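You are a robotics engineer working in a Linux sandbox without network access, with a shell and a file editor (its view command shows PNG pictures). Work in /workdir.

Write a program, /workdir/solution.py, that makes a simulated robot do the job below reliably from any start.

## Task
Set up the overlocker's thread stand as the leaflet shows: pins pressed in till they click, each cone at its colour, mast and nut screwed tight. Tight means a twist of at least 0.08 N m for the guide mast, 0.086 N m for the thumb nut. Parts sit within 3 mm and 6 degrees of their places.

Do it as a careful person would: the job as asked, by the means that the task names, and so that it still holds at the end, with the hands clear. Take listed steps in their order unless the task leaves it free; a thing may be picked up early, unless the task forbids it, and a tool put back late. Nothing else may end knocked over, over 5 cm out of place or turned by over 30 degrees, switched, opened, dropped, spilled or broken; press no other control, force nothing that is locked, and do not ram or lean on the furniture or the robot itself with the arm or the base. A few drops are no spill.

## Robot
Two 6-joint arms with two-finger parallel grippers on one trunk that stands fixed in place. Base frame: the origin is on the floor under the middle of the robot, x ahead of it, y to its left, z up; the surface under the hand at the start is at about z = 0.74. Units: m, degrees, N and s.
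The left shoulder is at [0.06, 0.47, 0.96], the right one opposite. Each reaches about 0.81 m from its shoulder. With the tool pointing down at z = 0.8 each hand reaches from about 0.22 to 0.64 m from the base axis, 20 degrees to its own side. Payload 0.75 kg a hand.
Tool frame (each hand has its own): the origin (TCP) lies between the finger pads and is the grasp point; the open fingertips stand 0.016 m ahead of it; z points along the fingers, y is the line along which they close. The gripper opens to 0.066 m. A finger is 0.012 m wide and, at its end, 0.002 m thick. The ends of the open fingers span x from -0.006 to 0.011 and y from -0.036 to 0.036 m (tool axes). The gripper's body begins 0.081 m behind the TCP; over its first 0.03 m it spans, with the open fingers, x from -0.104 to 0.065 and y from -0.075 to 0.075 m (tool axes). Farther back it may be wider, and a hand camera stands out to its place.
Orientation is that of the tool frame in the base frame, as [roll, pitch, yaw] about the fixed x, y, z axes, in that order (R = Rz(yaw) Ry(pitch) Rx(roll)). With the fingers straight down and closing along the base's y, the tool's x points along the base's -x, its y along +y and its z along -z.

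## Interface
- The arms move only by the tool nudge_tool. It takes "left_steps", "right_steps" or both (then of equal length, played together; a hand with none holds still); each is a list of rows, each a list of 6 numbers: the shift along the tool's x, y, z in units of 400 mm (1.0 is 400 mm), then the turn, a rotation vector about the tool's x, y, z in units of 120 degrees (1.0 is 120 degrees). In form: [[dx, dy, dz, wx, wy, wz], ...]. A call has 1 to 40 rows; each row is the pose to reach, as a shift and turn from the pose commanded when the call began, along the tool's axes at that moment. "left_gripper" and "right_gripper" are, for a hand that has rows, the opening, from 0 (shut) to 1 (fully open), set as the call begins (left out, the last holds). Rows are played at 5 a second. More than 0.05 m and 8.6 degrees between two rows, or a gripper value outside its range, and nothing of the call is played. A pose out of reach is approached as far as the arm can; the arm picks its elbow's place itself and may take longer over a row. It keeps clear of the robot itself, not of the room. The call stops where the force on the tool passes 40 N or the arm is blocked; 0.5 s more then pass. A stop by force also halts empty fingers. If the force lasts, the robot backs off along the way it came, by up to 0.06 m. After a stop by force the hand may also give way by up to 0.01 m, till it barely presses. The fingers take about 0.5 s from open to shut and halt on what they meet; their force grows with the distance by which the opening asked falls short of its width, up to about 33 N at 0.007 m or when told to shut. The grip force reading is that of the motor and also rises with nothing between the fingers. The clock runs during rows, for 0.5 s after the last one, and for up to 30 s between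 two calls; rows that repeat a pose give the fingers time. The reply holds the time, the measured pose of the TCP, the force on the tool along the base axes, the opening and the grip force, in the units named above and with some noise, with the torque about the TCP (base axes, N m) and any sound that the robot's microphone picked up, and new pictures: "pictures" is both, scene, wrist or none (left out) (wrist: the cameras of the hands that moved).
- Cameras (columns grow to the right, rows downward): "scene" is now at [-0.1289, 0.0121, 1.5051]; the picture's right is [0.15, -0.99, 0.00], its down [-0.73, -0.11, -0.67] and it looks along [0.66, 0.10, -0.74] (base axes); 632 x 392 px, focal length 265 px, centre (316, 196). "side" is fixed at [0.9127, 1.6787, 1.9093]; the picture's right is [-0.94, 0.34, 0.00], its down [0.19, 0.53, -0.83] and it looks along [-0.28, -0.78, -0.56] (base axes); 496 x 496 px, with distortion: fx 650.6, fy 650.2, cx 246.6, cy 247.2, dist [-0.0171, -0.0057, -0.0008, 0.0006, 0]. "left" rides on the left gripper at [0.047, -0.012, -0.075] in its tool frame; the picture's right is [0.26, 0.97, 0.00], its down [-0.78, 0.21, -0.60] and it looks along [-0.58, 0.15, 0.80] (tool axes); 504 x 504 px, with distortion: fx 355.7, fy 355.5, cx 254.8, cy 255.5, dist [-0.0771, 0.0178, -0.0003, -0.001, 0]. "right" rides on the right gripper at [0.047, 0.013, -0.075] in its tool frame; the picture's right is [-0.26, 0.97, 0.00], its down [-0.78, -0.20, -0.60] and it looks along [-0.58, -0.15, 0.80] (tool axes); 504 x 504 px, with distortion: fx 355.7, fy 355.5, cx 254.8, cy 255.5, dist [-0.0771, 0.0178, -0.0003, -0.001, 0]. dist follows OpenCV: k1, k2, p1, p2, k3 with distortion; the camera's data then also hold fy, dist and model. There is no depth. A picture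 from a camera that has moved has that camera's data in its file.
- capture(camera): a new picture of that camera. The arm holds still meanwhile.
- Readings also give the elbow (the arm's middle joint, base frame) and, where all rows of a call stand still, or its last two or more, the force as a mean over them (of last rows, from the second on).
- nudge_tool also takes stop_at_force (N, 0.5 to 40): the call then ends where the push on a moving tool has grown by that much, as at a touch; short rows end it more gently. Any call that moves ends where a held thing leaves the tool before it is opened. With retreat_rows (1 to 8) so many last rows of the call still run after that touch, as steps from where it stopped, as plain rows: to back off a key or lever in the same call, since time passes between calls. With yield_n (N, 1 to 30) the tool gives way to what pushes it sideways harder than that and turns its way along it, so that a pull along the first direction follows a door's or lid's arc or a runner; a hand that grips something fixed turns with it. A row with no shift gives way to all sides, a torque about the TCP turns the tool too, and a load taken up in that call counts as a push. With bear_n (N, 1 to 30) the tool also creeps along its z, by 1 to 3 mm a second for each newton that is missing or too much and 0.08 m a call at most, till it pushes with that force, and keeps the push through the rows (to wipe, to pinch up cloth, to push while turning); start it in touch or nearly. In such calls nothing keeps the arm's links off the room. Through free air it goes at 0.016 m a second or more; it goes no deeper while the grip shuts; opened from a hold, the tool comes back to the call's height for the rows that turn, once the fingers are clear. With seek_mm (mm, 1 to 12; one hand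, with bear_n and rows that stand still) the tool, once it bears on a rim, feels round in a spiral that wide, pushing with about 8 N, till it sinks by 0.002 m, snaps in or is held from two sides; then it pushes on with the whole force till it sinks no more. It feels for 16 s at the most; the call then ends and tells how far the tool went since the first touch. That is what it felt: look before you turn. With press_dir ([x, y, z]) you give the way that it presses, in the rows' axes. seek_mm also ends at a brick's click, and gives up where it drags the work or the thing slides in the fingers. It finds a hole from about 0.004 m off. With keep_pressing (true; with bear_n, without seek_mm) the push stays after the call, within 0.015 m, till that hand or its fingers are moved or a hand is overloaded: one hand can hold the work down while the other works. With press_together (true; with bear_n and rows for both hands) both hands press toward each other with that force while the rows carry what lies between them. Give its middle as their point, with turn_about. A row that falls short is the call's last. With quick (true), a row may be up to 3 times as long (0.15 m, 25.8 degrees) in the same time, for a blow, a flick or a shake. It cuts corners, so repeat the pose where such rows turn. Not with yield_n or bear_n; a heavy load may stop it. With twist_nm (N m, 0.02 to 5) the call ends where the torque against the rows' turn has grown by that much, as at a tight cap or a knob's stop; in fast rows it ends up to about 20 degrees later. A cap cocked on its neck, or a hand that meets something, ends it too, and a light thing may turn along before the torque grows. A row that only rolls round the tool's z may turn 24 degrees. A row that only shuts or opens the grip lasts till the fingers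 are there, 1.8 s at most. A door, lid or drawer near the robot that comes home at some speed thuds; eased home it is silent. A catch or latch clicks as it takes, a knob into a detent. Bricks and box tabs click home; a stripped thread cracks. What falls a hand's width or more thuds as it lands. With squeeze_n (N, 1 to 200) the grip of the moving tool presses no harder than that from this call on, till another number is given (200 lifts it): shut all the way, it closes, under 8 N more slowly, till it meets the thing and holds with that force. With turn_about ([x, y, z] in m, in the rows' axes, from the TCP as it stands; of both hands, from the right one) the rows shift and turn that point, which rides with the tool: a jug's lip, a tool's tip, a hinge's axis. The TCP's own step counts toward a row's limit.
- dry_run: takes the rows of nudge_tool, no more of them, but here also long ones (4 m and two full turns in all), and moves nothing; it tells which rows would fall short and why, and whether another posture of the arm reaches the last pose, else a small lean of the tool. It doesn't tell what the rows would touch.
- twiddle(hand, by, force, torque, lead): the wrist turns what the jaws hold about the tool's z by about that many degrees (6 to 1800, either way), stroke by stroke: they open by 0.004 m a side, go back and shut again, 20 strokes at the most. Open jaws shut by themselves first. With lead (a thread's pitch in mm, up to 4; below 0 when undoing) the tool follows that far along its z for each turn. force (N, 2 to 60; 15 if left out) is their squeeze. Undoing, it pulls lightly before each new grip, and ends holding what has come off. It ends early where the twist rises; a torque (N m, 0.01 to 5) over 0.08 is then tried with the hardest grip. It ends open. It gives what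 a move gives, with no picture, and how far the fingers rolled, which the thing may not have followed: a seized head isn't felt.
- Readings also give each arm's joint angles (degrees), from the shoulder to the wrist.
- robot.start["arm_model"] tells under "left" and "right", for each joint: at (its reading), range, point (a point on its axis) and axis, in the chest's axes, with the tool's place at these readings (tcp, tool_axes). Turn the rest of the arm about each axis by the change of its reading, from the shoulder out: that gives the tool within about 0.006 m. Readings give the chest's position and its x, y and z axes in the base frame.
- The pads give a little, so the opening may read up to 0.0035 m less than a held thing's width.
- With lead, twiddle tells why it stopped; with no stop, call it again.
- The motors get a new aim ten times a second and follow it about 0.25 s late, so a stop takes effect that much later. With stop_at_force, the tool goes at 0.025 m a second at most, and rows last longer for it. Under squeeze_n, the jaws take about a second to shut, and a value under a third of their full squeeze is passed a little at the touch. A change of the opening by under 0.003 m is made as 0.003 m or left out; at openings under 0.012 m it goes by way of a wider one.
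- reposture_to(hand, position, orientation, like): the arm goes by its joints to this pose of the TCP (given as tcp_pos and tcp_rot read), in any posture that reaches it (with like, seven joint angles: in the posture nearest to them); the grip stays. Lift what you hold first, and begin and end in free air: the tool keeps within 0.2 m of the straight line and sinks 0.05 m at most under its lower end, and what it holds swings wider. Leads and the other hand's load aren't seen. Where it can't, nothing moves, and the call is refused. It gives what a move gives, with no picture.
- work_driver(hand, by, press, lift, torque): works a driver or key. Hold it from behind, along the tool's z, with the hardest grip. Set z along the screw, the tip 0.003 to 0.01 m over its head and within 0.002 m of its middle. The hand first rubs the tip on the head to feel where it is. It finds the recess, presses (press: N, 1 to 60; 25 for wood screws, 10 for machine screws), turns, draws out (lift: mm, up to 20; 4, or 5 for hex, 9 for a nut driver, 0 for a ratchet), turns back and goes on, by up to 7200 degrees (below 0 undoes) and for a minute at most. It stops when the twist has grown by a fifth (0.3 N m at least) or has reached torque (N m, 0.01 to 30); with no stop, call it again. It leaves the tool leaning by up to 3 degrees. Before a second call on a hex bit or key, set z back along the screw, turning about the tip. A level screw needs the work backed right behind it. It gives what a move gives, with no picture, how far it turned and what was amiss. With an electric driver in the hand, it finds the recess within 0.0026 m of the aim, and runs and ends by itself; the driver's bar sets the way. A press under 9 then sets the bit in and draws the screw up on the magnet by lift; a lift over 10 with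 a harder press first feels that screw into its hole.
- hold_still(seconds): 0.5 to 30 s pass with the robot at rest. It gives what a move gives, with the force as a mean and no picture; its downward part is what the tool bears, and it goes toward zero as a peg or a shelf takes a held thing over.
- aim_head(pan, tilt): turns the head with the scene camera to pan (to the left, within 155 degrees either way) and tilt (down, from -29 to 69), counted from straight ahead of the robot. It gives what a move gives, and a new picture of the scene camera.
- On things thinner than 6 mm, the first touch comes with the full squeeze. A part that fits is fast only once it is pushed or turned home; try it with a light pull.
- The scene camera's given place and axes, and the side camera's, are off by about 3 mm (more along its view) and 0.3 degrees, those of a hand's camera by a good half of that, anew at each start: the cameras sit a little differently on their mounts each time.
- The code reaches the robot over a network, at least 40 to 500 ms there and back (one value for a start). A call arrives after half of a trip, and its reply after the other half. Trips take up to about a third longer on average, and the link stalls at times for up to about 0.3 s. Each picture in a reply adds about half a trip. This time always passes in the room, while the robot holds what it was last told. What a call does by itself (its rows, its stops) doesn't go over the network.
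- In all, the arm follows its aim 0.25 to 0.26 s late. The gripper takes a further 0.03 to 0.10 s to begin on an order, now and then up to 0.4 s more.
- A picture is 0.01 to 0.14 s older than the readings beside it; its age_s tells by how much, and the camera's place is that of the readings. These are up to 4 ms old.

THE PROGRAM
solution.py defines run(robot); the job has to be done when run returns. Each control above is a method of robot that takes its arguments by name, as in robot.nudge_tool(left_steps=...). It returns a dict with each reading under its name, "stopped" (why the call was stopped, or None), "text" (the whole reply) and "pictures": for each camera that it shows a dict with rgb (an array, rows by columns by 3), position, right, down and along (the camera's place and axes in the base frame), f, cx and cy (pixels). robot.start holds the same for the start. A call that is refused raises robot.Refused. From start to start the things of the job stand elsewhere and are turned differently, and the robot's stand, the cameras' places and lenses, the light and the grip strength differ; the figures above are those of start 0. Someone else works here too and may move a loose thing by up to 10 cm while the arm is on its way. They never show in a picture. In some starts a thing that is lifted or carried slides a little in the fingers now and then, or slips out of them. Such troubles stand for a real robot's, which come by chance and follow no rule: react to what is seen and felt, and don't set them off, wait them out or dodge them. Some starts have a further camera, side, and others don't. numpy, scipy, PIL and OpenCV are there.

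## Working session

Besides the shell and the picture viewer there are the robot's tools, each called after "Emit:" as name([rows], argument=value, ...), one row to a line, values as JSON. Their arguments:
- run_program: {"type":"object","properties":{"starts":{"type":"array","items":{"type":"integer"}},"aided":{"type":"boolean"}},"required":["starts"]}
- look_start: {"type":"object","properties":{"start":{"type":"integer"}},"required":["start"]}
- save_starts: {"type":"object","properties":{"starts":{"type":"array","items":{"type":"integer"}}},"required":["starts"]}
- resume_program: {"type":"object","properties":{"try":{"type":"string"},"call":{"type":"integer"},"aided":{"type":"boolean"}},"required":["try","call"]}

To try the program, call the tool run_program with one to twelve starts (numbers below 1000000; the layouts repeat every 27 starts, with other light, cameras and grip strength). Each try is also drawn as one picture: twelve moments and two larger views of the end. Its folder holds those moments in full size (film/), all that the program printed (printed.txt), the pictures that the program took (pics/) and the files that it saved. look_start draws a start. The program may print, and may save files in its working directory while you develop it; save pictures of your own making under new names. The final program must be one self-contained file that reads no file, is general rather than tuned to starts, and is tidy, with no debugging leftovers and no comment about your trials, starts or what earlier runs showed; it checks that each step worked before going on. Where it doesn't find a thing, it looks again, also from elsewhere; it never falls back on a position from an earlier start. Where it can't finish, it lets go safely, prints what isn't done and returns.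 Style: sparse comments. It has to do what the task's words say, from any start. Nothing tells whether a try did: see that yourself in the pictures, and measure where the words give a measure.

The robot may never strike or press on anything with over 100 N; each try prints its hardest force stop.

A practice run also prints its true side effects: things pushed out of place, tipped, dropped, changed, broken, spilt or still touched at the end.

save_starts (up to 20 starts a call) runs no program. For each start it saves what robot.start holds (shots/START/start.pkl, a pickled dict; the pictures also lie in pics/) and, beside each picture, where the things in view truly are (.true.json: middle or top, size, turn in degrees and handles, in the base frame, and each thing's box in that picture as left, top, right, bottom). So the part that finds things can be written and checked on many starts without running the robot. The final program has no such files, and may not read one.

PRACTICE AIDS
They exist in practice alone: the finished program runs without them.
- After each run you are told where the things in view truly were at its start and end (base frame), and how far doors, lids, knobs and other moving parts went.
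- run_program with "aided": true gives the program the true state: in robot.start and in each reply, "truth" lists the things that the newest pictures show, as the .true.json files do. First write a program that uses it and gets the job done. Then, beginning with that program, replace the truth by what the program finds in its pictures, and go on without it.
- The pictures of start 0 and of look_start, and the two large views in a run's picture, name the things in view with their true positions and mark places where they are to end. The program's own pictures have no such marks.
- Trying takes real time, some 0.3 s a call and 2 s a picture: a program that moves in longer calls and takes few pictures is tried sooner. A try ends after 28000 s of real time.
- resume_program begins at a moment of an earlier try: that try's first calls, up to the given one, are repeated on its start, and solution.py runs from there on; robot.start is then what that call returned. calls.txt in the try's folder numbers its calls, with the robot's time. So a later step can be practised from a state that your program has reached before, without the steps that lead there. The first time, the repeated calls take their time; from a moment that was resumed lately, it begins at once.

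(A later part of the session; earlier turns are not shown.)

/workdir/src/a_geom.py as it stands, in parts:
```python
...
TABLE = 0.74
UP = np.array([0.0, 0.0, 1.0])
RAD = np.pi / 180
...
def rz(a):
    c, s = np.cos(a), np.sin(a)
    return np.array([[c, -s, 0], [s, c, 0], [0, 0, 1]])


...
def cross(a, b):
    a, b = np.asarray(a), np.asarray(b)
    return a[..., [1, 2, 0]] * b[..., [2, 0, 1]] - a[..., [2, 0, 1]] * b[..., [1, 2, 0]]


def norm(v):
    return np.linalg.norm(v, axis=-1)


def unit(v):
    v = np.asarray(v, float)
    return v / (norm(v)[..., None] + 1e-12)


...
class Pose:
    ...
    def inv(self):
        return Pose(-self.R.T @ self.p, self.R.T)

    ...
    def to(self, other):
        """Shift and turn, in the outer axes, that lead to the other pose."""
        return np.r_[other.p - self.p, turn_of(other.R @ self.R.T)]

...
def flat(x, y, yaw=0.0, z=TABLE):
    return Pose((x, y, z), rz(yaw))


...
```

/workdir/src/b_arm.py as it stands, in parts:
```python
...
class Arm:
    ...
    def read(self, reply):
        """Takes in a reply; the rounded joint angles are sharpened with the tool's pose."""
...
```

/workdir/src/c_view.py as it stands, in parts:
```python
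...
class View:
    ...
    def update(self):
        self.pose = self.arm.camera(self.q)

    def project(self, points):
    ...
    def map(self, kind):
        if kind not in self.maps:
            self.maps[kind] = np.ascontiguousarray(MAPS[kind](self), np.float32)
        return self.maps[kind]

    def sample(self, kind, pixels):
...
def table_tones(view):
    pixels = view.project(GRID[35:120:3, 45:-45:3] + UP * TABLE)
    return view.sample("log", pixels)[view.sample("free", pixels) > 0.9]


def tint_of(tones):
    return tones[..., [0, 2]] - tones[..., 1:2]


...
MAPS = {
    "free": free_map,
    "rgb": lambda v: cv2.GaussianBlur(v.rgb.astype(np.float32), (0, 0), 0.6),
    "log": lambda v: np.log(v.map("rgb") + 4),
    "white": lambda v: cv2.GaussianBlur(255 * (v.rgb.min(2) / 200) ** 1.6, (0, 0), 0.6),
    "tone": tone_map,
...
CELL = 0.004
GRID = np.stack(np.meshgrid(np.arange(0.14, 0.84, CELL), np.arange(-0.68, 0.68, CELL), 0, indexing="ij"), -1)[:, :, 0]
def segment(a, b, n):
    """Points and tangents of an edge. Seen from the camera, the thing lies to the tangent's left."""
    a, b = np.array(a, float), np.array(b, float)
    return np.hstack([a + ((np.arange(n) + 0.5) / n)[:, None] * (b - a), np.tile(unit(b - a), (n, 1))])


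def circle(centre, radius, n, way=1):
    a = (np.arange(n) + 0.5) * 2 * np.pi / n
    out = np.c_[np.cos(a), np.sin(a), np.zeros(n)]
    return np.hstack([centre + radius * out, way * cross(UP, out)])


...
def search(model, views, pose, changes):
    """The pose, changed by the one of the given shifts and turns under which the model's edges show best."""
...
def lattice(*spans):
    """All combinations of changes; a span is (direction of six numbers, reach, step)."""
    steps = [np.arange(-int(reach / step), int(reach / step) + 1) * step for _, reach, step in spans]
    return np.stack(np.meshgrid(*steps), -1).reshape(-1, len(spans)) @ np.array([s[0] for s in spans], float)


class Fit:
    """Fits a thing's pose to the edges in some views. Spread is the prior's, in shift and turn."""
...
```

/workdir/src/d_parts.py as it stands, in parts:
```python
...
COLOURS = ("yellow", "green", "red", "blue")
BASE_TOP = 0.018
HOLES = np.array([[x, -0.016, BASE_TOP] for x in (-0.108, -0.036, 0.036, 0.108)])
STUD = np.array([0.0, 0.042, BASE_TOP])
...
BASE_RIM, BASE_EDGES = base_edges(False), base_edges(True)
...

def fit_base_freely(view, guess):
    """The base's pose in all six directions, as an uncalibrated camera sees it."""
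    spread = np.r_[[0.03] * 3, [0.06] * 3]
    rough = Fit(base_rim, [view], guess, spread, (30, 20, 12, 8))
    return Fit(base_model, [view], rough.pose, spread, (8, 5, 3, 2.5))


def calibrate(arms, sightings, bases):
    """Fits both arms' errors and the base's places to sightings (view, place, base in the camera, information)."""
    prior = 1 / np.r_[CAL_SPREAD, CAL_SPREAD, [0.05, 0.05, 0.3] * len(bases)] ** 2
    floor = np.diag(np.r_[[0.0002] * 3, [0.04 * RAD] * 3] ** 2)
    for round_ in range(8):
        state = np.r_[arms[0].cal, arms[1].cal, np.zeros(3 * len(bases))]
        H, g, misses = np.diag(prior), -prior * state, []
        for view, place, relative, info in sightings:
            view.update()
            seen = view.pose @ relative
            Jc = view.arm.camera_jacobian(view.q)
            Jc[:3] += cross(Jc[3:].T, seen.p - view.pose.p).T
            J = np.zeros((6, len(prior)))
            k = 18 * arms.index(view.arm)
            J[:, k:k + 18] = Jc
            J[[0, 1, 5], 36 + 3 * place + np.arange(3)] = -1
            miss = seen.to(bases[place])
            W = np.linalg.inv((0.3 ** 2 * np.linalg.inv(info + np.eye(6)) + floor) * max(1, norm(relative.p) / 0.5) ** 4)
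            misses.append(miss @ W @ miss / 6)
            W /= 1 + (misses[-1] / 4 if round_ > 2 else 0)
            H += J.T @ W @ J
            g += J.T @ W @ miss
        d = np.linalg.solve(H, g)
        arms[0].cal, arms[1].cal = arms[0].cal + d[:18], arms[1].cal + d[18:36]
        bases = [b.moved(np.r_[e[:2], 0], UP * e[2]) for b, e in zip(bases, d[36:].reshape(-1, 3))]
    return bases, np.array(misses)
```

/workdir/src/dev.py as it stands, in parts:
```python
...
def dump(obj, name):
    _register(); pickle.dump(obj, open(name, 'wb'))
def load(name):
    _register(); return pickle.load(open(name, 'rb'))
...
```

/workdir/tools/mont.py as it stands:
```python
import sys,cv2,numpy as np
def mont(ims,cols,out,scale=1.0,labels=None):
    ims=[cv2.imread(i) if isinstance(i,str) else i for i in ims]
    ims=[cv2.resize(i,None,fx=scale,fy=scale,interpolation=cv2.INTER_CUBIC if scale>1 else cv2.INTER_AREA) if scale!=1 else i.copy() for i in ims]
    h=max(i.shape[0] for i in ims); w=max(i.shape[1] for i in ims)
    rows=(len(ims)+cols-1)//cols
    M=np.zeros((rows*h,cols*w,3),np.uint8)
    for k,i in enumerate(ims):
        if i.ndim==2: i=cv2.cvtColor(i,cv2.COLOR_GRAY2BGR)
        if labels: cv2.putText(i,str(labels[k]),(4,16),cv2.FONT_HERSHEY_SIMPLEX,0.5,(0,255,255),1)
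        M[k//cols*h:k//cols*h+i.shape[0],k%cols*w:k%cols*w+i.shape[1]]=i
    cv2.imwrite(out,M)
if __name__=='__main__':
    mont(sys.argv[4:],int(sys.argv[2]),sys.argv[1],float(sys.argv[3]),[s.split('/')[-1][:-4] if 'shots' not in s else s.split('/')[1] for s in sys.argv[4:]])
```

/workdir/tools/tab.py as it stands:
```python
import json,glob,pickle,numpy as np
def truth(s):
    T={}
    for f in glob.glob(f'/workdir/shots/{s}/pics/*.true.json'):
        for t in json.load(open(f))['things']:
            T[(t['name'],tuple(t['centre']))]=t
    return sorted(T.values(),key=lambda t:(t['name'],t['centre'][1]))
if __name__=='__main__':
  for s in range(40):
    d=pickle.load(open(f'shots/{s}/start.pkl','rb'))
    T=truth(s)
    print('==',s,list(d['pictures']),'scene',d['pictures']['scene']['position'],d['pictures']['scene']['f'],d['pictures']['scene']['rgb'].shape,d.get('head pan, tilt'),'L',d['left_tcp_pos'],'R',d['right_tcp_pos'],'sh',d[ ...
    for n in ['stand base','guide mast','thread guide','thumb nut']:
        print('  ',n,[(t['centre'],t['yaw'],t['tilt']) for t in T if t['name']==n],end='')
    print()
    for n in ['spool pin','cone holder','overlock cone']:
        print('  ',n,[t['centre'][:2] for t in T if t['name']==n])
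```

View /workdir/v/a.png

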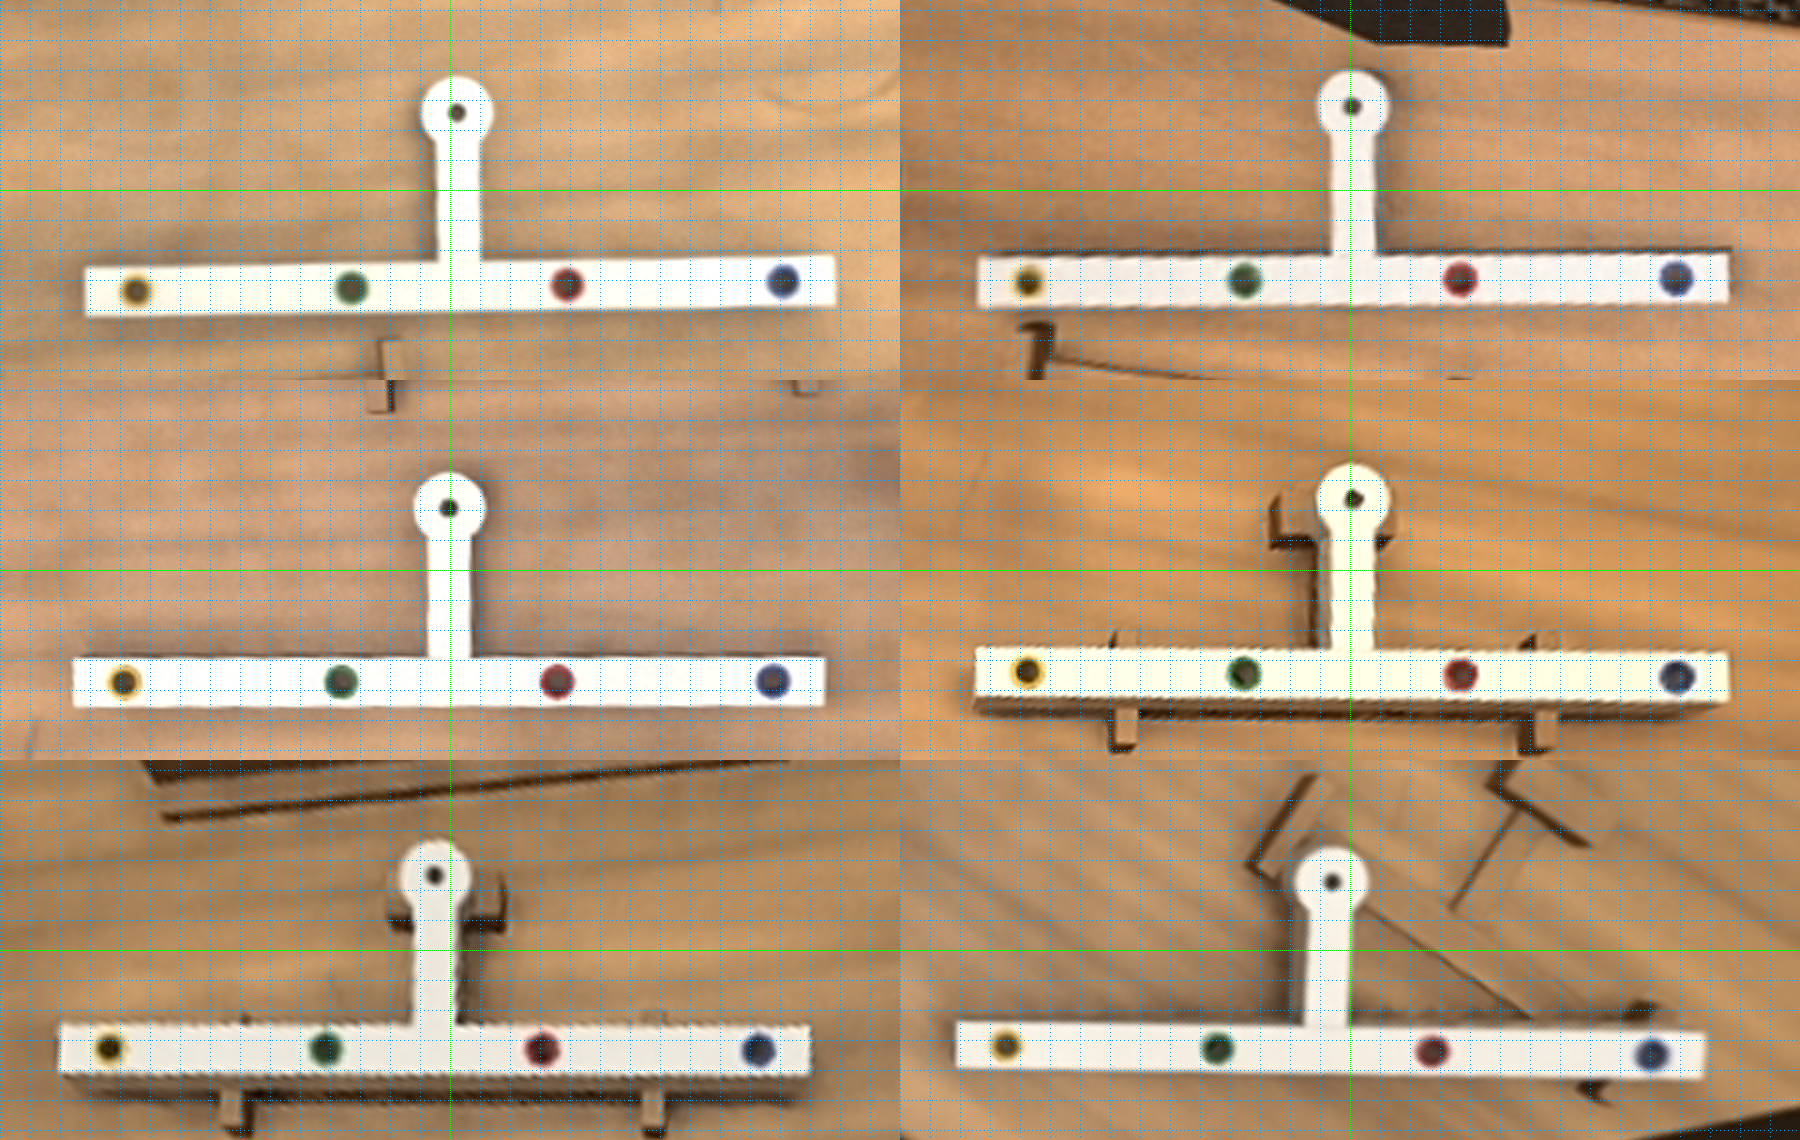

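```bash
cd /workdir; python3 - <<'EOF'
s=open('src/d_parts.py').read()
i=s.index('def fit_base_freely')
head=s[:i]; cal=s[s.index('def calibrate'):]
head+='''BAR = -0.058
GUIDE_TOP = 0.012
GUIDE_CORNERS = [(0.007, -0.011), (0.007, BAR + 0.008), (0.125, BAR + 0.008), (0.125, BAR - 0.008)]
GUIDE_CORNERS += [(-x, y) for x, y in GUIDE_CORNERS[::-1]]
HUB = circle(UP * GUIDE_TOP, 0.012, 24)
GUIDE_EDGES = np.vstack([segment((*b, GUIDE_TOP), (*a, GUIDE_TOP), int(norm(np.subtract(a, b)) / 0.005) + 2)
                         for a, b in zip(GUIDE_CORNERS, GUIDE_CORNERS[1:])]
                        + [HUB[HUB[:, 1] > -0.009], circle(UP * GUIDE_TOP, 0.0033, 12, -1)])

# The round parts: height and radius along the side, and the rims that show.
PROFILES = {
    "pin": [(0, 0.004), (0.0888, 0.004), (0.09, 0.0028)],
    "mast": [(0, 0.011), (0.036, 0.011), (0.036, 0.0062), (0.195, 0.0062), (0.195, 0.0105), (0.2, 0.0105), (0.2, 0.0028), (0.224, 0.0028)],
    "holder": [(0, 0.028), (0.003, 0.028), (0.003, 0.0205), (0.032, 0.018), (0.034, 0.015)],
    "cone": [(0, 0.029), (0.092, 0.021), (0.092, 0.015), (0.105, 0.015)],
    "nut": [(0, 0.015), (0.018, 0.015), (0.018, 0.0125), (0.02, 0.0125)],
}
RIMS = {
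    "pin": [(0, 0.004), (0.0892, 0.0036)],
    "mast": [(0, 0.011), (0.036, 0.011), (0.195, 0.0105), (0.2, 0.0105), (0.2235, 0.0024)],
    "holder": [(0, 0.028), (0.003, 0.028), (0.034, 0.0044)],
    "cone": [(0, 0.029), (0.105, 0.015), (0.105, 0.012)],
    "nut": [(0, 0.015), (0.018, 0.015)],
}


def outline(kind, eye):
    """The edges of a round part that show from the eye."""
    profile = np.array(PROFILES[kind])
    edges = [circle(UP * z, r, int(10 + r * 800)) for z, r in RIMS[kind]]
    for (z0, r0), (z1, r1) in zip(profile, profile[1:]):
        if z1 - z0 > 0.01:
            c = (r0 + (r1 - r0) * (eye[2] - z0) / (z1 - z0)) / (np.hypot(eye[0], eye[1]) + 1e-6)
            for side in (1, -1) if abs(c) < 1 else ():
                out = rz(np.arctan2(eye[1], eye[0]) + side * np.arccos(c))[:, 0]
                edges.append(segment(out * r0 + UP * z0, out * r1 + UP * z1, int(4 + (z1 - z0) / 0.006)))
    edges = np.vstack(edges)
    ray = edges[:, None, :3] + unit(eye - edges[:, :3])[:, None] * np.geomspace(0.0007, 0.15, 30)[:, None]
    inside = norm(ray[..., :2]) < np.interp(ray[..., 2], *profile.T, left=0, right=0) - 0.0002
    return edges[~inside.any(1)]


def balls_of(kind):
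    """Balls (place, radius) that fill a part."""
    if kind == "base":
        return np.array([(x, y, 0.009, 0.01) for x in np.linspace(-0.142, 0.142, 21) for y in np.linspace(-0.052, 0.052, 9)]
                        + [(*STUD[:2], 0.028, 0.004)])
    if kind == "guide":
        return np.array([(x, BAR, 0.006, 0.009) for x in np.linspace(-0.118, 0.118, 21)]
                        + [(0, y, 0.006, 0.009) for y in np.linspace(-0.048, 0.004, 6)])
    z, r = np.array(PROFILES[kind]).T
    if r.max() < 0.012:
        heights = np.linspace(0.004, z[-1] - 0.002, int(z[-1] / 0.006))
        return np.c_[heights[:, None] * UP, np.interp(heights, z, r)]
    rings = [circle(UP * h, np.interp(h - 0.003, z, r) - 0.003, 12)[:, :3] for h in np.linspace(0.004, z[-1] - 0.003, int(z[-1] / 0.012) + 2)]
    return np.c_[np.vstack(rings), np.full(12 * len(rings), 0.004)]


BALLS = {kind: balls_of(kind) for kind in ("base", "guide", *PROFILES)}


class Part:
    def __init__(self, kind, pose, colour=None):
        self.kind, self.pose, self.colour = kind, pose, colour
        self.seat = None

    def __str__(self):
        return f"{self.colour} {self.kind}" if self.colour else self.kind

    def balls(self, pose=None):
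        return np.c_[(pose or self.pose)(BALLS[self.kind][:, :3]), BALLS[self.kind][:, 3]]

    def model(self, eye):
        if self.kind in ("base", "guide"):
            return "white", BASE_EDGES if self.kind == "base" else GUIDE_EDGES
        return "rgb", outline(self.kind, eye)

    def above(self, height):
        """The model with only its edges above a height."""
        def model(eye):
            kind, edges = self.model(eye)
            return kind, edges[edges[:, 2] >= height]
        return model


'''
open('src/d_parts.py','w').write(head)
open('src/e_find.py','w').write('''# ---------------------------------------------------------------- finding

X, Y, Z, ROLL, PITCH, YAW = np.eye(6)
ON_TABLE = np.array([0.01, 0.01, 0.001, 0.003, 0.003, 0.1])
RACK_FLOOR, RACK_TOP = 0.006, 0.028


def level_map(views, kind, height):
    """A map's mean over the views on a level above the table, and how many views show each cell."""
    total = count = 0
    for view in views:
        pixels = view.project(GRID + UP * (TABLE + height))
        free = view.sample("free", pixels) * np.minimum(1, 0.6 / norm(GRID + UP * TABLE - view.pose.p)) ** 2
        total, count = total + view.sample(kind, pixels) * free, count + free
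    return (total / (count + 0.3)).astype(np.float32), count


def peaks(score, n, apart):
    score, found = score.copy(), []
    for _ in range(n):
        i = np.unravel_index(np.argmax(score), score.shape)
        found.append((score[i], GRID[i]))
        score[norm(GRID - GRID[i]) < apart] = -np.inf
    return found


def match(level, inside, around, reach, yaws=(0,)):
    """How well each cell is the origin of a shape that is set off from its surroundings, and the yaw of that."""
    cells = np.stack(np.meshgrid(*[np.arange(-int(reach / CELL), int(reach / CELL) + 1) * CELL] * 2, 0, indexing="ij"), -1)[:, :, 0]
    scores = []
    for yaw in yaws:
        x, y, _ = np.moveaxis(cells @ rz(yaw), -1, 0)
        a, b = inside(x, y), around(x, y)
        scores.append(cv2.filter2D(level, -1, (a / a.sum() - b / b.sum()).astype(np.float32), borderType=cv2.BORDER_CONSTANT))
    return np.max(scores, 0), np.array(yaws)[np.argmax(scores, 0)]


def cell_of(point):
    return tuple(np.clip(np.round((np.array(point) - GRID[0, 0])[..., :2] / CELL).astype(int), 0, np.array(GRID.shape[:2]) - 1).T)


def shown(view, points):
    return view.sample("free", view.project(points)) > 0.9


def share_of(views, colour, points):
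    """How much of the points has the colour, over the views that show them."""
    seen = [view.sample(colour, view.project(points))[shown(view, points)] for view in views]
    return np.concatenate(seen).sum() / (sum(map(len, seen)) + 1e-6)


def fit_base_freely(view, guess):
    """The base's pose in all six directions, as an uncalibrated camera sees it."""
    spread = np.r_[[0.03] * 3, [0.06] * 3]
    rough = Fit(base_rim, [view], guess, spread, (20, 12, 8))
    return Fit(base_model, [view], rough.pose, spread, (8, 5, 3, 2.5))


def sight_base(view, guess=None):
    """A good fit of the base in one view, or None."""
    guesses = [guess]
    if guess is None:
        def out(x, y):
            return np.maximum(abs(x) - 0.15, abs(y) - 0.06)
        level = level_map([view], "plastic", BASE_TOP)[0]
        score, yaws = match(level, lambda x, y: out(x, y) < -0.005, lambda x, y: abs(out(x, y) - 0.015) < 0.01, 0.19, np.arange(0, 180, 10) * RAD)
        guesses = [flat(*p[:2], yaws[cell_of(p)]) for s, p in peaks(score, 2, 0.1) if s > 0.25]
    for guess in guesses:
        for pose in guess, guess @ Pose(R=rz(np.pi)):
            if shown(view, pose(BASE_EDGES[:, :3])).mean() > 0.5:
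                fit = fit_base_freely(view, pose)
                labels = [share_of([view], c, fit.pose([hole - Y[:3] * 0.038])) for c, hole in zip(COLOURS, HOLES)]
                if fit.count > 110 and fit.share > 0.8 and sum(labels) > 1.5:
                    return fit
    return None


'''+cal+'''def locate(part, views, reach, model=None):
    """Fits a part that stands on the table or in the rack, starting from where it was thought to be."""
    views = [view for view in views if shown(view, part.balls()[:, :3]).mean() > 0.25]
    if not views:
        return None
    views = sorted(views, key=lambda view: norm(view.pose.p - part.pose.p))[:5]
    step = max(reach / 12, norm(views[0].pose.p - part.pose.p) / 250)
    spread, pose = ON_TABLE, part.pose
    racked = part.kind in ("pin", "mast")
    model = model or (part.above(RACK_TOP - RACK_FLOOR + 0.002) if racked else part.model)
    pose = search(model, views, pose, lattice((X, reach, step), (Y, reach, step)))[0]
    if racked:
        lean = step / PROFILES[part.kind][-1][0]
        pose = search(model, views, pose, lattice((ROLL + Y * 0.02, 6 * lean, lean), (PITCH - X * 0.02, 6 * lean, lean),
                                                  (X, 2 * step, step), (Y, 2 * step, step)))[0]
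        spread = np.array([0.003, 0.003, 0.001, 0.04, 0.04, 0.1])
    if part.kind == "guide":
        pose = search(model, views, pose, lattice((X, 2 * step, step), (Y, 2 * step, step), (Z, 0.014, 0.0035), (YAW, 0.06, 0.02)))[0]
        spread = np.array([0.01, 0.01, 0.01, 0.15, 0.1, 0.1])
    return Fit(model, views, pose, spread, (6, 4, 2.5) if part.kind == "guide" else (3, 2.5))


def rod_map(views, radius, heights):
    """Where an upright rod's two sides show."""
    total = count = 0
    cells = GRID.astype(np.float32)
    for view in views:
        side = unit(cross(cells - view.pose.p, UP)) * radius
        for height in heights:
            points = cells + UP * (TABLE + height)
            pixels = view.project(points)
            t, wide = unit(view.project(points + UP * 0.002) - pixels), view.project(points + side) - pixels
            across = np.stack([t[..., 1] ** 2 - t[..., 0] ** 2, -2 * t[..., 0] * t[..., 1]], -1)
            weight = view.sample("free", pixels) * np.minimum(1, 0.5 / norm(points - view.pose.p)) ** 2
            total = total + weight * np.minimum(*[(view.sample("grain", pixels + k * wide) * across).sum(-1) for k in (1, -1)])
            count = count + weight
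    return total / (count + len(heights))


def candidates(views, kind, colour, n):
    """The likeliest places of a kind of part, as (score, pose)."""
    if kind == "guide":
        def out(x, y):
            return np.minimum(np.maximum(abs(x) - 0.125, abs(y - BAR) - 0.008), np.maximum(abs(x) - 0.008, abs(y + 0.02) - 0.032))
        score, yaws = match(level_map(views, "plastic", 0.018)[0], lambda x, y: out(x, y) < 0,
                            lambda x, y: abs(out(x, y) - 0.016) < 0.008, 0.17, np.arange(0, 360, 5) * RAD)
        return [(s, flat(*p[:2], yaws[cell_of(p)], TABLE + 0.006)) for s, p in peaks(score, n, 0.04)]
    if kind in ("pin", "mast"):
        score = rod_map(views, 0.004, (0.04, 0.06, 0.08)) if kind == "pin" else rod_map(views, 0.0062, (0.08, 0.13, 0.18))
        return [(s, flat(*p[:2], 0, TABLE + RACK_FLOOR)) for s, p in peaks(score, n, 0.024)]
    height, inner, outer = {"cone": (0.05, 0.022, 0.045), "holder": (0.012, 0.02, 0.04), "nut": (0.012, 0.012, 0.024)}[kind]
    score, _ = match(level_map(views, colour or kind, height)[0], lambda x, y: np.hypot(x, y) < inner,
                     lambda x, y: abs(np.hypot(x, y) - outer) < 0.005, outer + 0.006)
    return [(s, flat(*p[:2])) for s, p in peaks(score, n, 2 * inner)]


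''')
EOF
cat > /tmp/t9.py <<'EOF'
import sys; sys.path.insert(0,'/workdir/tools')
from off import *
import time
NAME={'pin':'spool pin','mast':'guide mast','holder':'cone holder','cone':'overlock cone','nut':'thumb nut','guide':'thread guide'}
for s in map(int,sys.argv[1:]):
    arms,V,T,_=load(f'runs/022_start{s}/survey.pkl'); t0=time.time()
    for a in arms: a.wood=np.median(np.vstack([tint_of(table_tones(v)) for v in V[:12] if v.arm is a]),0)
    F=[(v,sight_base(v)) for v in V[:12]]; F=[(v,f) for v,f in F if f]
    B=[t for t in T if t['name']=='stand base'][0]; b0=flat(*B['centre'][:2],B['yaw']*RAD)
    base=flat(*F[0][1].pose.p[:2],F[0][1].pose.yaw)
    (base,),m=calibrate(arms,[(v,0,v.pose.inv()@f.pose,f.info) for v,f in F],[base]); n0=''.join(v.arm.name[0] for v,f in F)
    for v in V: v.update()
    F=[(v,sight_base(v,base)) for v in V]; F=[(v,f) for v,f in F if f]
    (base,),m=calibrate(arms,[(v,0,v.pose.inv()@f.pose,f.info) for v,f in F],[base])
    for v in V: v.update()
    print('start',s,n0,len(F),m.max().round(1),b0.to(base)[[0,1]]*1e3,round(time.time()-t0,1))
    dump((arms,V,T,base),f'/tmp/cal{s}.pkl')
    G=Pose(base.p,base.R)@b0.inv()
    for kind,col,n in [('guide',None,1),('mast',None,1),('pin',None,5),('holder',None,4),('nut',None,1)]+[('cone',c,1) for c in COLOURS]:
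        t0=time.time(); o=[]
        for sc,p in candidates(V,kind,col,n+2):
            f=locate(Part(kind,p,col),V,.008)
            if f is None: o.append(f'{sc:.2f}/none'); continue
            c=f.pose([0,-.027,0]) if kind=='guide' else f.pose.p
            d=min(norm((G(t['centre'])-c)[:2]) for t in T if t['name']==NAME[kind])
            o.append(f"{sc:.2f}/{f.share:.2f}/{'%.0f'%(d*1e3) if d<.015 else 'X'}")
        print('  ',col or kind,*o,end=';')
    print()
EOF
(python3 /tmp/t9.py 0 1 2 3 8 9 > /tmp/a.txt 2>&1 & python3 /tmp/t9.py 10 11 13 15 19 20 > /tmp/b.txt 2>&1; wait); cat /tmp/a.txt /tmp/b.txt
```

```text
start 0 lrlrll 15 1.1 [ 0.91 -1.03] 3.0
   guide 0.81/1.00/1 0.65/0.72/X 0.56/0.59/X;   mast 0.36/0.81/2 0.15/0.26/X 0.13/0.29/X;   pin 0.49/0.91/2 0.46/0.88/2 0.42/0.85/3 0.36/0.86/2 0.26/0.19/X 0.25/0.25/X 0.24/0.19/X;   holder 0.82/0.81/2 0.73/0.85/1 0.65/0.91/1 0.59/0.93/2 0.47/0.17/X 0.46/0.26/X;   nut 0.74/0.83/1 0.08/0.18/X 0.08/0.25/X;   yellow 0.64/0.72/2 0.26/0.15/X 0.11/0.16/X;   green 0.61/0.85/2 0.19/0.16/X 0.10/0.26/X;   red 0.75/0.83/2 0.07/0.08/X 0.07/0.14/X;   blue 0.72/0.78/1 0.12/0.12/X 0.11/0.00/X;
start 1 lrlrrr 13 0.9 [5.91 4.6 ] 2.5
   guide 0.77/0.99/0 0.62/0.65/X 0.56/0.22/X;   mast 0.40/0.74/1 0.19/0.31/X 0.16/0.20/X;   pin 0.53/0.90/1 0.50/0.82/1 0.46/0.86/1 0.43/0.80/1 0.27/0.28/X 0.25/0.25/X 0.22/0.49/X;   holder 0.88/0.79/1 0.75/0.88/1 0.70/0.84/1 0.69/0.85/1 0.51/0.20/X 0.46/0.25/X;   nut 0.85/0.81/1 0.14/0.18/X 0.09/0.17/X;   yellow 0.62/0.72/1 0.17/0.10/X 0.14/0.08/X;   green 0.74/0.77/1 0.19/0.10/X 0.10/0.07/X;   red 0.66/0.72/2 0.19/0.13/X 0.17/0.04/X;   blue 0.67/0.69/1 0.14/0.16/X 0.12/0.07/X;
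start 2 lrlrlllr 16 0.6 [-3.73 -1.1 ] 2.4
   guide 0.74/0.99/1 0.62/0.62/X 0.54/0.48/X;   mast 0.27/0.88/1 0.17/0.22/X 0.17/0.53/X;   pin 0.60/0.95/1 0.54/0.95/1 0.49/0.92/1 0.37/0.91/1 0.22/0.28/X 0.21/0.29/X 0.21/0.54/X;   holder 0.78/0.95/1 0.73/0.91/1 0.69/0.97/0 0.58/0.92/1 0.50/0.22/X 0.49/0.19/X;   nut 0.72/0.75/1 0.08/0.17/X 0.07/0.21/X;   yellow 0.71/0.80/1 0.13/0.14/X 0.12/0.07/X;   green 0.73/0.83/1 0.11/0.27/X 0.08/0.06/X;   red 0.66/0.86/1 0.17/0.10/X 0.15/0.14/X;   blue 0.72/0.79/1 0.12/0.10/X 0.11/0.14/X;
start 3 lrlrrlr 15 0.7 [-3.25 -1.34] 2.2
   guide 0.77/0.99/1 0.63/0.81/X 0.54/0.62/X;   mast 0.36/0.82/1 0.17/0.39/X 0.16/0.55/X;   pin 0.49/0.92/2 0.48/0.90/2 0.46/0.91/2 0.41/0.88/1 0.31/0.38/X 0.27/0.25/X 0.25/0.35/X;   holder 0.78/0.91/1 0.74/0.88/1 0.72/0.93/2 0.64/0.90/2 0.53/0.24/X 0.52/0.27/X;   nut 0.81/0.61/3 0.12/0.30/X 0.09/0.19/X;   yellow 0.65/0.74/1 0.27/0.13/X 0.16/0.13/X;   green 0.72/0.79/2 0.13/0.11/X 0.12/0.05/X;   red 0.72/0.78/2 0.12/0.07/X 0.11/0.03/X;   blue 0.71/0.73/1 0.15/0.12/X 0.13/0.04/X;
start 8 rrrr 8 0.3 [4.44 2.58] 2.6
   guide 0.68/0.68/13 0.54/0.59/X 0.48/0.50/X;   mast 0.19/0.36/X 0.16/0.37/X 0.14/0.28/X;   pin 0.31/0.57/X 0.24/0.10/X 0.24/0.24/X 0.24/0.59/X 0.23/0.43/X 0.22/0.17/X 0.22/0.21/X;   holder 0.72/0.58/1 0.70/0.88/1 0.67/0.87/1 0.66/0.79/1 0.49/0.05/X 0.48/0.18/X;   nut 0.63/0.72/1 0.21/0.21/X 0.16/0.27/X;   yellow 0.54/0.74/2 0.35/0.29/X 0.16/0.19/X;   green 0.64/0.81/1 0.11/0.04/X 0.06/0.18/X;   red 0.59/0.59/1 0.26/0.23/X 0.14/0.16/X;   blue 0.61/0.76/0 0.13/0.11/X 0.09/0.09/X;
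start 9 lrlrllr 16 0.9 [0.95 1.97] 2.5
   guide 0.73/1.00/2 0.58/0.65/X 0.54/0.41/X;   mast 0.40/0.85/2 0.20/0.23/X 0.14/0.31/X;   pin 0.46/0.91/2 0.44/0.90/2 0.44/0.89/1 0.38/0.94/1 0.29/0.18/X 0.27/0.30/X 0.26/0.30/X;   holder 0.80/0.96/1 0.79/0.93/1 0.74/0.96/2 0.74/0.92/1 0.54/0.16/X 0.53/0.19/X;   nut 0.72/0.79/0 0.16/0.27/X 0.10/0.29/X;   yellow 0.64/0.80/3 0.26/0.11/X 0.15/0.16/X;   green 0.69/0.85/1 0.15/0.08/X 0.09/0.06/X;   red 0.74/0.83/3 0.12/0.05/X 0.09/0.03/X;   blue 0.71/0.78/2 0.13/0.08/X 0.12/0.10/X;
start 10 rlrllr 15 1.5 [-4.45  1.66] 2.9
   guide 0.74/0.98/1 0.57/0.67/X 0.51/0.36/X;   mast 0.46/0.76/2 0.22/0.25/X 0.19/0.32/X;   pin 0.48/0.83/3 0.47/0.84/2 0.45/0.87/3 0.43/0.89/2 0.31/0.41/X 0.28/0.23/X 0.28/0.23/X;   holder 0.80/0.97/1 0.77/0.89/1 0.75/0.93/1 0.71/0.96/1 0.54/0.13/X 0.48/0.19/X;   nut 0.83/0.79/1 0.14/0.15/X 0.13/0.31/X;   yellow 0.66/0.79/2 0.40/0.18/X 0.16/0.30/X;   green 0.65/0.86/1 0.22/0.09/X 0.11/0.06/X;   red 0.72/0.84/1 0.13/0.06/X 0.11/0.02/X;   blue 0.70/0.84/1 0.11/0.06/X 0.11/0.11/X;
start 11 lrlrlr 15 2.8 [-4.26  1.57] 2.6
   guide 0.70/0.99/3 0.57/0.75/X 0.51/0.57/X;   mast 0.32/0.83/1 0.17/0.19/X 0.17/0.21/X;   pin 0.50/0.86/3 0.48/0.88/2 0.46/0.90/2 0.36/0.86/2 0.30/0.20/X 0.23/0.26/X 0.22/0.33/X;   holder 0.77/0.93/2 0.76/0.97/1 0.70/0.94/2 0.66/0.89/1 0.55/0.29/X 0.47/0.23/X;   nut 0.71/0.69/3 0.14/0.23/X 0.10/0.15/X;   yellow 0.66/0.75/2 0.14/0.06/X 0.10/0.07/X;   green 0.67/0.81/2 0.13/0.11/X 0.11/0.07/X;   red 0.66/0.77/3 0.17/0.09/X 0.15/0.12/X;   blue 0.68/0.72/2 0.13/0.17/X 0.10/0.07/X;
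start 13 lllrlr 16 1.6 [-0.81  5.39] 2.5
   guide 0.74/1.00/2 0.58/0.71/X 0.52/0.68/X;   mast 0.40/0.84/1 0.21/0.19/X 0.14/0.28/X;   pin 0.49/0.88/1 0.48/0.90/2 0.46/0.93/1 0.45/0.90/2 0.23/0.43/X 0.21/0.60/X 0.20/0.39/X;   holder 0.74/0.94/2 0.71/0.92/1 0.68/0.85/1 0.68/0.91/1 0.50/0.26/X 0.50/0.29/X;   nut 0.86/0.82/1 0.12/0.24/X 0.09/0.17/X;   yellow 0.60/0.76/1 0.31/0.16/X 0.22/0.24/X;   green 0.68/0.88/0 0.14/0.07/X 0.12/0.22/X;   red 0.69/0.78/2 0.14/0.03/X 0.14/0.05/X;   blue 0.68/0.83/0 0.14/0.11/X 0.12/0.18/X;
start 15 rrrr 7 0.5 [-8.21 14.19] 2.5
   guide 0.41/0.08/X 0.39/0.10/X 0.38/0.08/X;   mast 0.17/0.38/X 0.17/0.43/X 0.16/0.43/X;   pin 0.26/0.55/X 0.22/0.37/3 0.21/0.60/X 0.20/0.49/X 0.19/0.32/1 0.16/0.51/X 0.16/0.39/12;   holder 0.48/0.72/1 0.41/0.19/X 0.40/0.28/1 0.38/0.32/X 0.37/0.11/X 0.37/0.58/0;   nut 0.40/0.43/1 0.15/0.13/X 0.11/0.17/X;   yellow 0.59/0.52/6 0.14/0.06/X 0.09/0.13/X;   green 0.39/0.16/X 0.23/0.22/10 0.17/0.15/X;   red 0.44/0.33/5 0.23/0.10/X 0.12/0.08/X;   blue 0.40/0.81/1 0.14/0.06/X 0.13/0.10/X;
start 19 lrlrrr 16 4.2 [-4.85  0.28] 2.5
   guide 0.77/0.96/2 0.59/0.63/X 0.51/0.53/X;   mast 0.39/0.67/2 0.19/0.22/X 0.14/0.16/X;   pin 0.61/0.75/2 0.55/0.90/1 0.49/0.87/1 0.46/0.85/1 0.25/0.30/X 0.23/0.48/X 0.19/0.22/X;   holder 0.82/0.79/2 0.81/0.95/3 0.78/0.88/2 0.75/0.87/2 0.52/0.16/X 0.48/0.22/X;   nut 0.71/0.77/3 0.11/0.31/X 0.08/0.29/X;   yellow 0.58/0.80/4 0.25/0.09/X 0.15/0.10/X;   green 0.69/0.79/2 0.19/0.12/X 0.08/0.16/X;   red 0.74/0.81/3 0.17/0.14/X 0.12/0.11/X;   blue 0.67/0.78/3 0.11/0.03/X 0.10/0.06/X;
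start 20 lrlrlll 15 0.7 [0.93 0.8 ] 2.4
   guide 0.74/0.99/1 0.60/0.65/X 0.51/0.23/X;   mast 0.43/0.83/0 0.19/0.29/X 0.19/0.27/X;   pin 0.51/0.90/1 0.44/0.87/4 0.41/0.93/1 0.36/0.93/1 0.26/0.34/X 0.25/0.21/X 0.23/0.44/X;   holder 0.88/0.76/1 0.73/0.92/0 0.67/0.94/0 0.67/0.97/1 0.49/0.14/X 0.49/0.36/X;   nut 0.65/0.75/0 0.18/0.33/X 0.16/0.27/X;   yellow 0.66/0.83/1 0.10/0.13/X 0.09/0.23/X;   green 0.63/0.86/1 0.13/0.19/X 0.09/0.06/X;   red 0.65/0.87/1 0.22/0.15/X 0.12/0.15/X;   blue 0.68/0.78/1 0.13/0.11/X 0.12/0.10/X;
```

```bash
cd /workdir; cat > /tmp/t10.py <<'EOF'
import sys; sys.path.insert(0,'/workdir/tools')
from off import *
ims=[]
for s in (8,15):
    arms,V,T,_=load(f'runs/022_start{s}/survey.pkl')
    for a in arms: a.wood=np.median(np.vstack([tint_of(table_tones(v)) for v in V[:12] if v.arm is a]),0); print(a.wood)
    B=[t for t in T if t['name']=='stand base'][0]; b0=flat(*B['centre'][:2],B['yaw']*RAD)
    for i in (0,2,10):
        v=V[i]; ims+=[v.rgb[:,:,::-1],(np.dstack([v.map('plastic'),v.map('wood'),v.map('holder')])*255).astype(np.uint8)]
        u=v.project(b0([[0,.02,.018]])); print(v.sample('tone',u),v.sample('rgb',u))
        f=fit_base_freely(v,b0); print(f.count,f.share)
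mont(ims,6,'v/a.png',.55)
EOF
python3 /tmp/t10.py
```

```text
[ 0.23 -0.3 ]
[ 0.21 -0.3 ]
[[-0.23  0.3   0.4 ]] [[254.18 254.66 253.95]]
36 0.138996138996139
[[-0.24  0.29  0.4 ]] [[251.01 253.2  251.95]]
83 0.3204633204633205
[[ 0.01 -0.03  0.07]] [[227.54 178.62 127.57]]
21 0.21212121212121213
[ 0.26 -0.38]
[ 0.25 -0.37]
[[ 0.02 -0.04 -0.  ]] [[150.77 112.86  72.78]]
38 0.14671814671814673
[[ 0.02 -0.04 -0.13]] [[138.55 103.26  66.46]]
46 0.1776061776061776
[[-0.24  0.29  0.53]] [[191.55 187.29 171.24]]
25 0.13020833333333334
```

View /workdir/v/a.png

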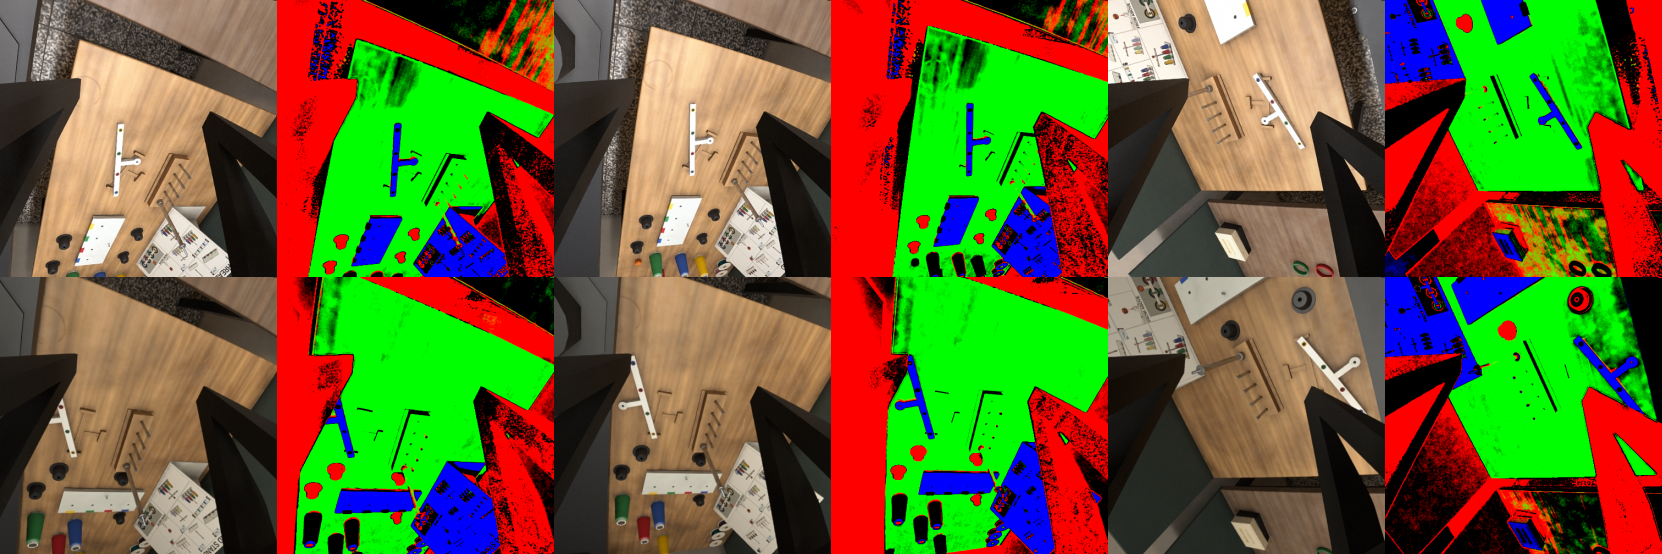

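```bash
cd /workdir; python3 - <<'EOF'
s=open('/tmp/t9.py').read()
s=s.replace("F=[(v,sight_base(v,base)) for v in V]; F=[(v,f) for v,f in F if f]\n    (base,),m=calibrate(arms,[(v,0,v.pose.inv()@f.pose,f.info) for v,f in F],[base])\n    for v in V: v.update()","for _ in range(2):\n        F=[(v,sight_base(v,base) or sight_base(v)) for v in V]; F=[(v,f) for v,f in F if f]\n        (base,),m=calibrate(arms,[(v,0,v.pose.inv()@f.pose,f.info) for v,f in F],[base])\n        for v in V: v.update()")
open('/tmp/t9.py','w').write(s)
EOF
python3 /tmp/t9.py 8 15
cat > /tmp/t11.py <<'EOF'
import sys; sys.path.insert(0,'/workdir/tools')
from off import *
ims=[]
MAPS['busy']=lambda v: norm(v.map('grain'))
for s in (1,9,11,13,15,19):
    arms,V,T,base=load(f'/tmp/cal{s}.pkl')
    w,n=level_map(V,'wood',0); b,_=level_map(V,'busy',0.006)
    ims+=[(w[::-1,::-1]*255).astype(np.uint8),np.clip(b[::-1,::-1]*600,0,255).astype(np.uint8)]
mont(ims,4,'v/a.png',1.4)
EOF
python3 /tmp/t11.py
```

```text
start 8 rrrr 13 1.3 [1.52 5.88] 4.8
   guide 0.79/0.89/1 0.61/0.61/X 0.53/0.56/X;   mast 0.27/0.78/1 0.17/0.35/X 0.15/0.29/X;   pin 0.38/0.77/1 0.37/0.67/1 0.35/0.80/2 0.32/0.73/1 0.32/0.25/X 0.28/0.50/X 0.27/0.18/X;   holder 0.86/0.78/1 0.86/0.80/1 0.82/0.89/0 0.82/0.87/1 0.53/0.12/X 0.50/0.12/X;   nut 0.72/0.73/1 0.24/0.31/X 0.16/0.26/X;   yellow 0.60/0.74/1 0.31/0.17/X 0.16/0.20/X;   green 0.74/0.81/1 0.10/0.04/X 0.09/0.21/X;   red 0.75/0.82/1 0.15/0.13/X 0.13/0.16/X;   blue 0.71/0.76/0 0.11/0.16/X 0.08/0.07/X;
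start 15 rrrr 13 1.5 [-1.42  8.54] 4.5
   guide 0.76/0.93/2 0.60/0.69/X 0.50/0.50/X;   mast 0.49/0.84/1 0.15/0.24/X 0.13/0.37/X;   pin 0.49/0.86/1 0.47/0.70/0 0.37/0.62/0 0.36/0.62/0 0.22/0.24/X 0.21/0.50/X 0.19/0.33/X;   holder 0.87/0.78/0 0.82/0.85/1 0.76/0.93/0 0.72/0.87/1 0.52/0.22/X 0.47/0.28/X;   nut 0.76/0.79/1 0.13/0.23/X 0.11/0.32/X;   yellow 0.71/0.82/2 0.16/0.04/X 0.15/0.12/X;   green 0.58/0.91/1 0.23/0.20/X 0.10/0.19/X;   red 0.66/0.81/1 0.22/0.13/X 0.19/0.09/X;   blue 0.65/0.78/1 0.14/0.11/X 0.14/0.11/X;
```

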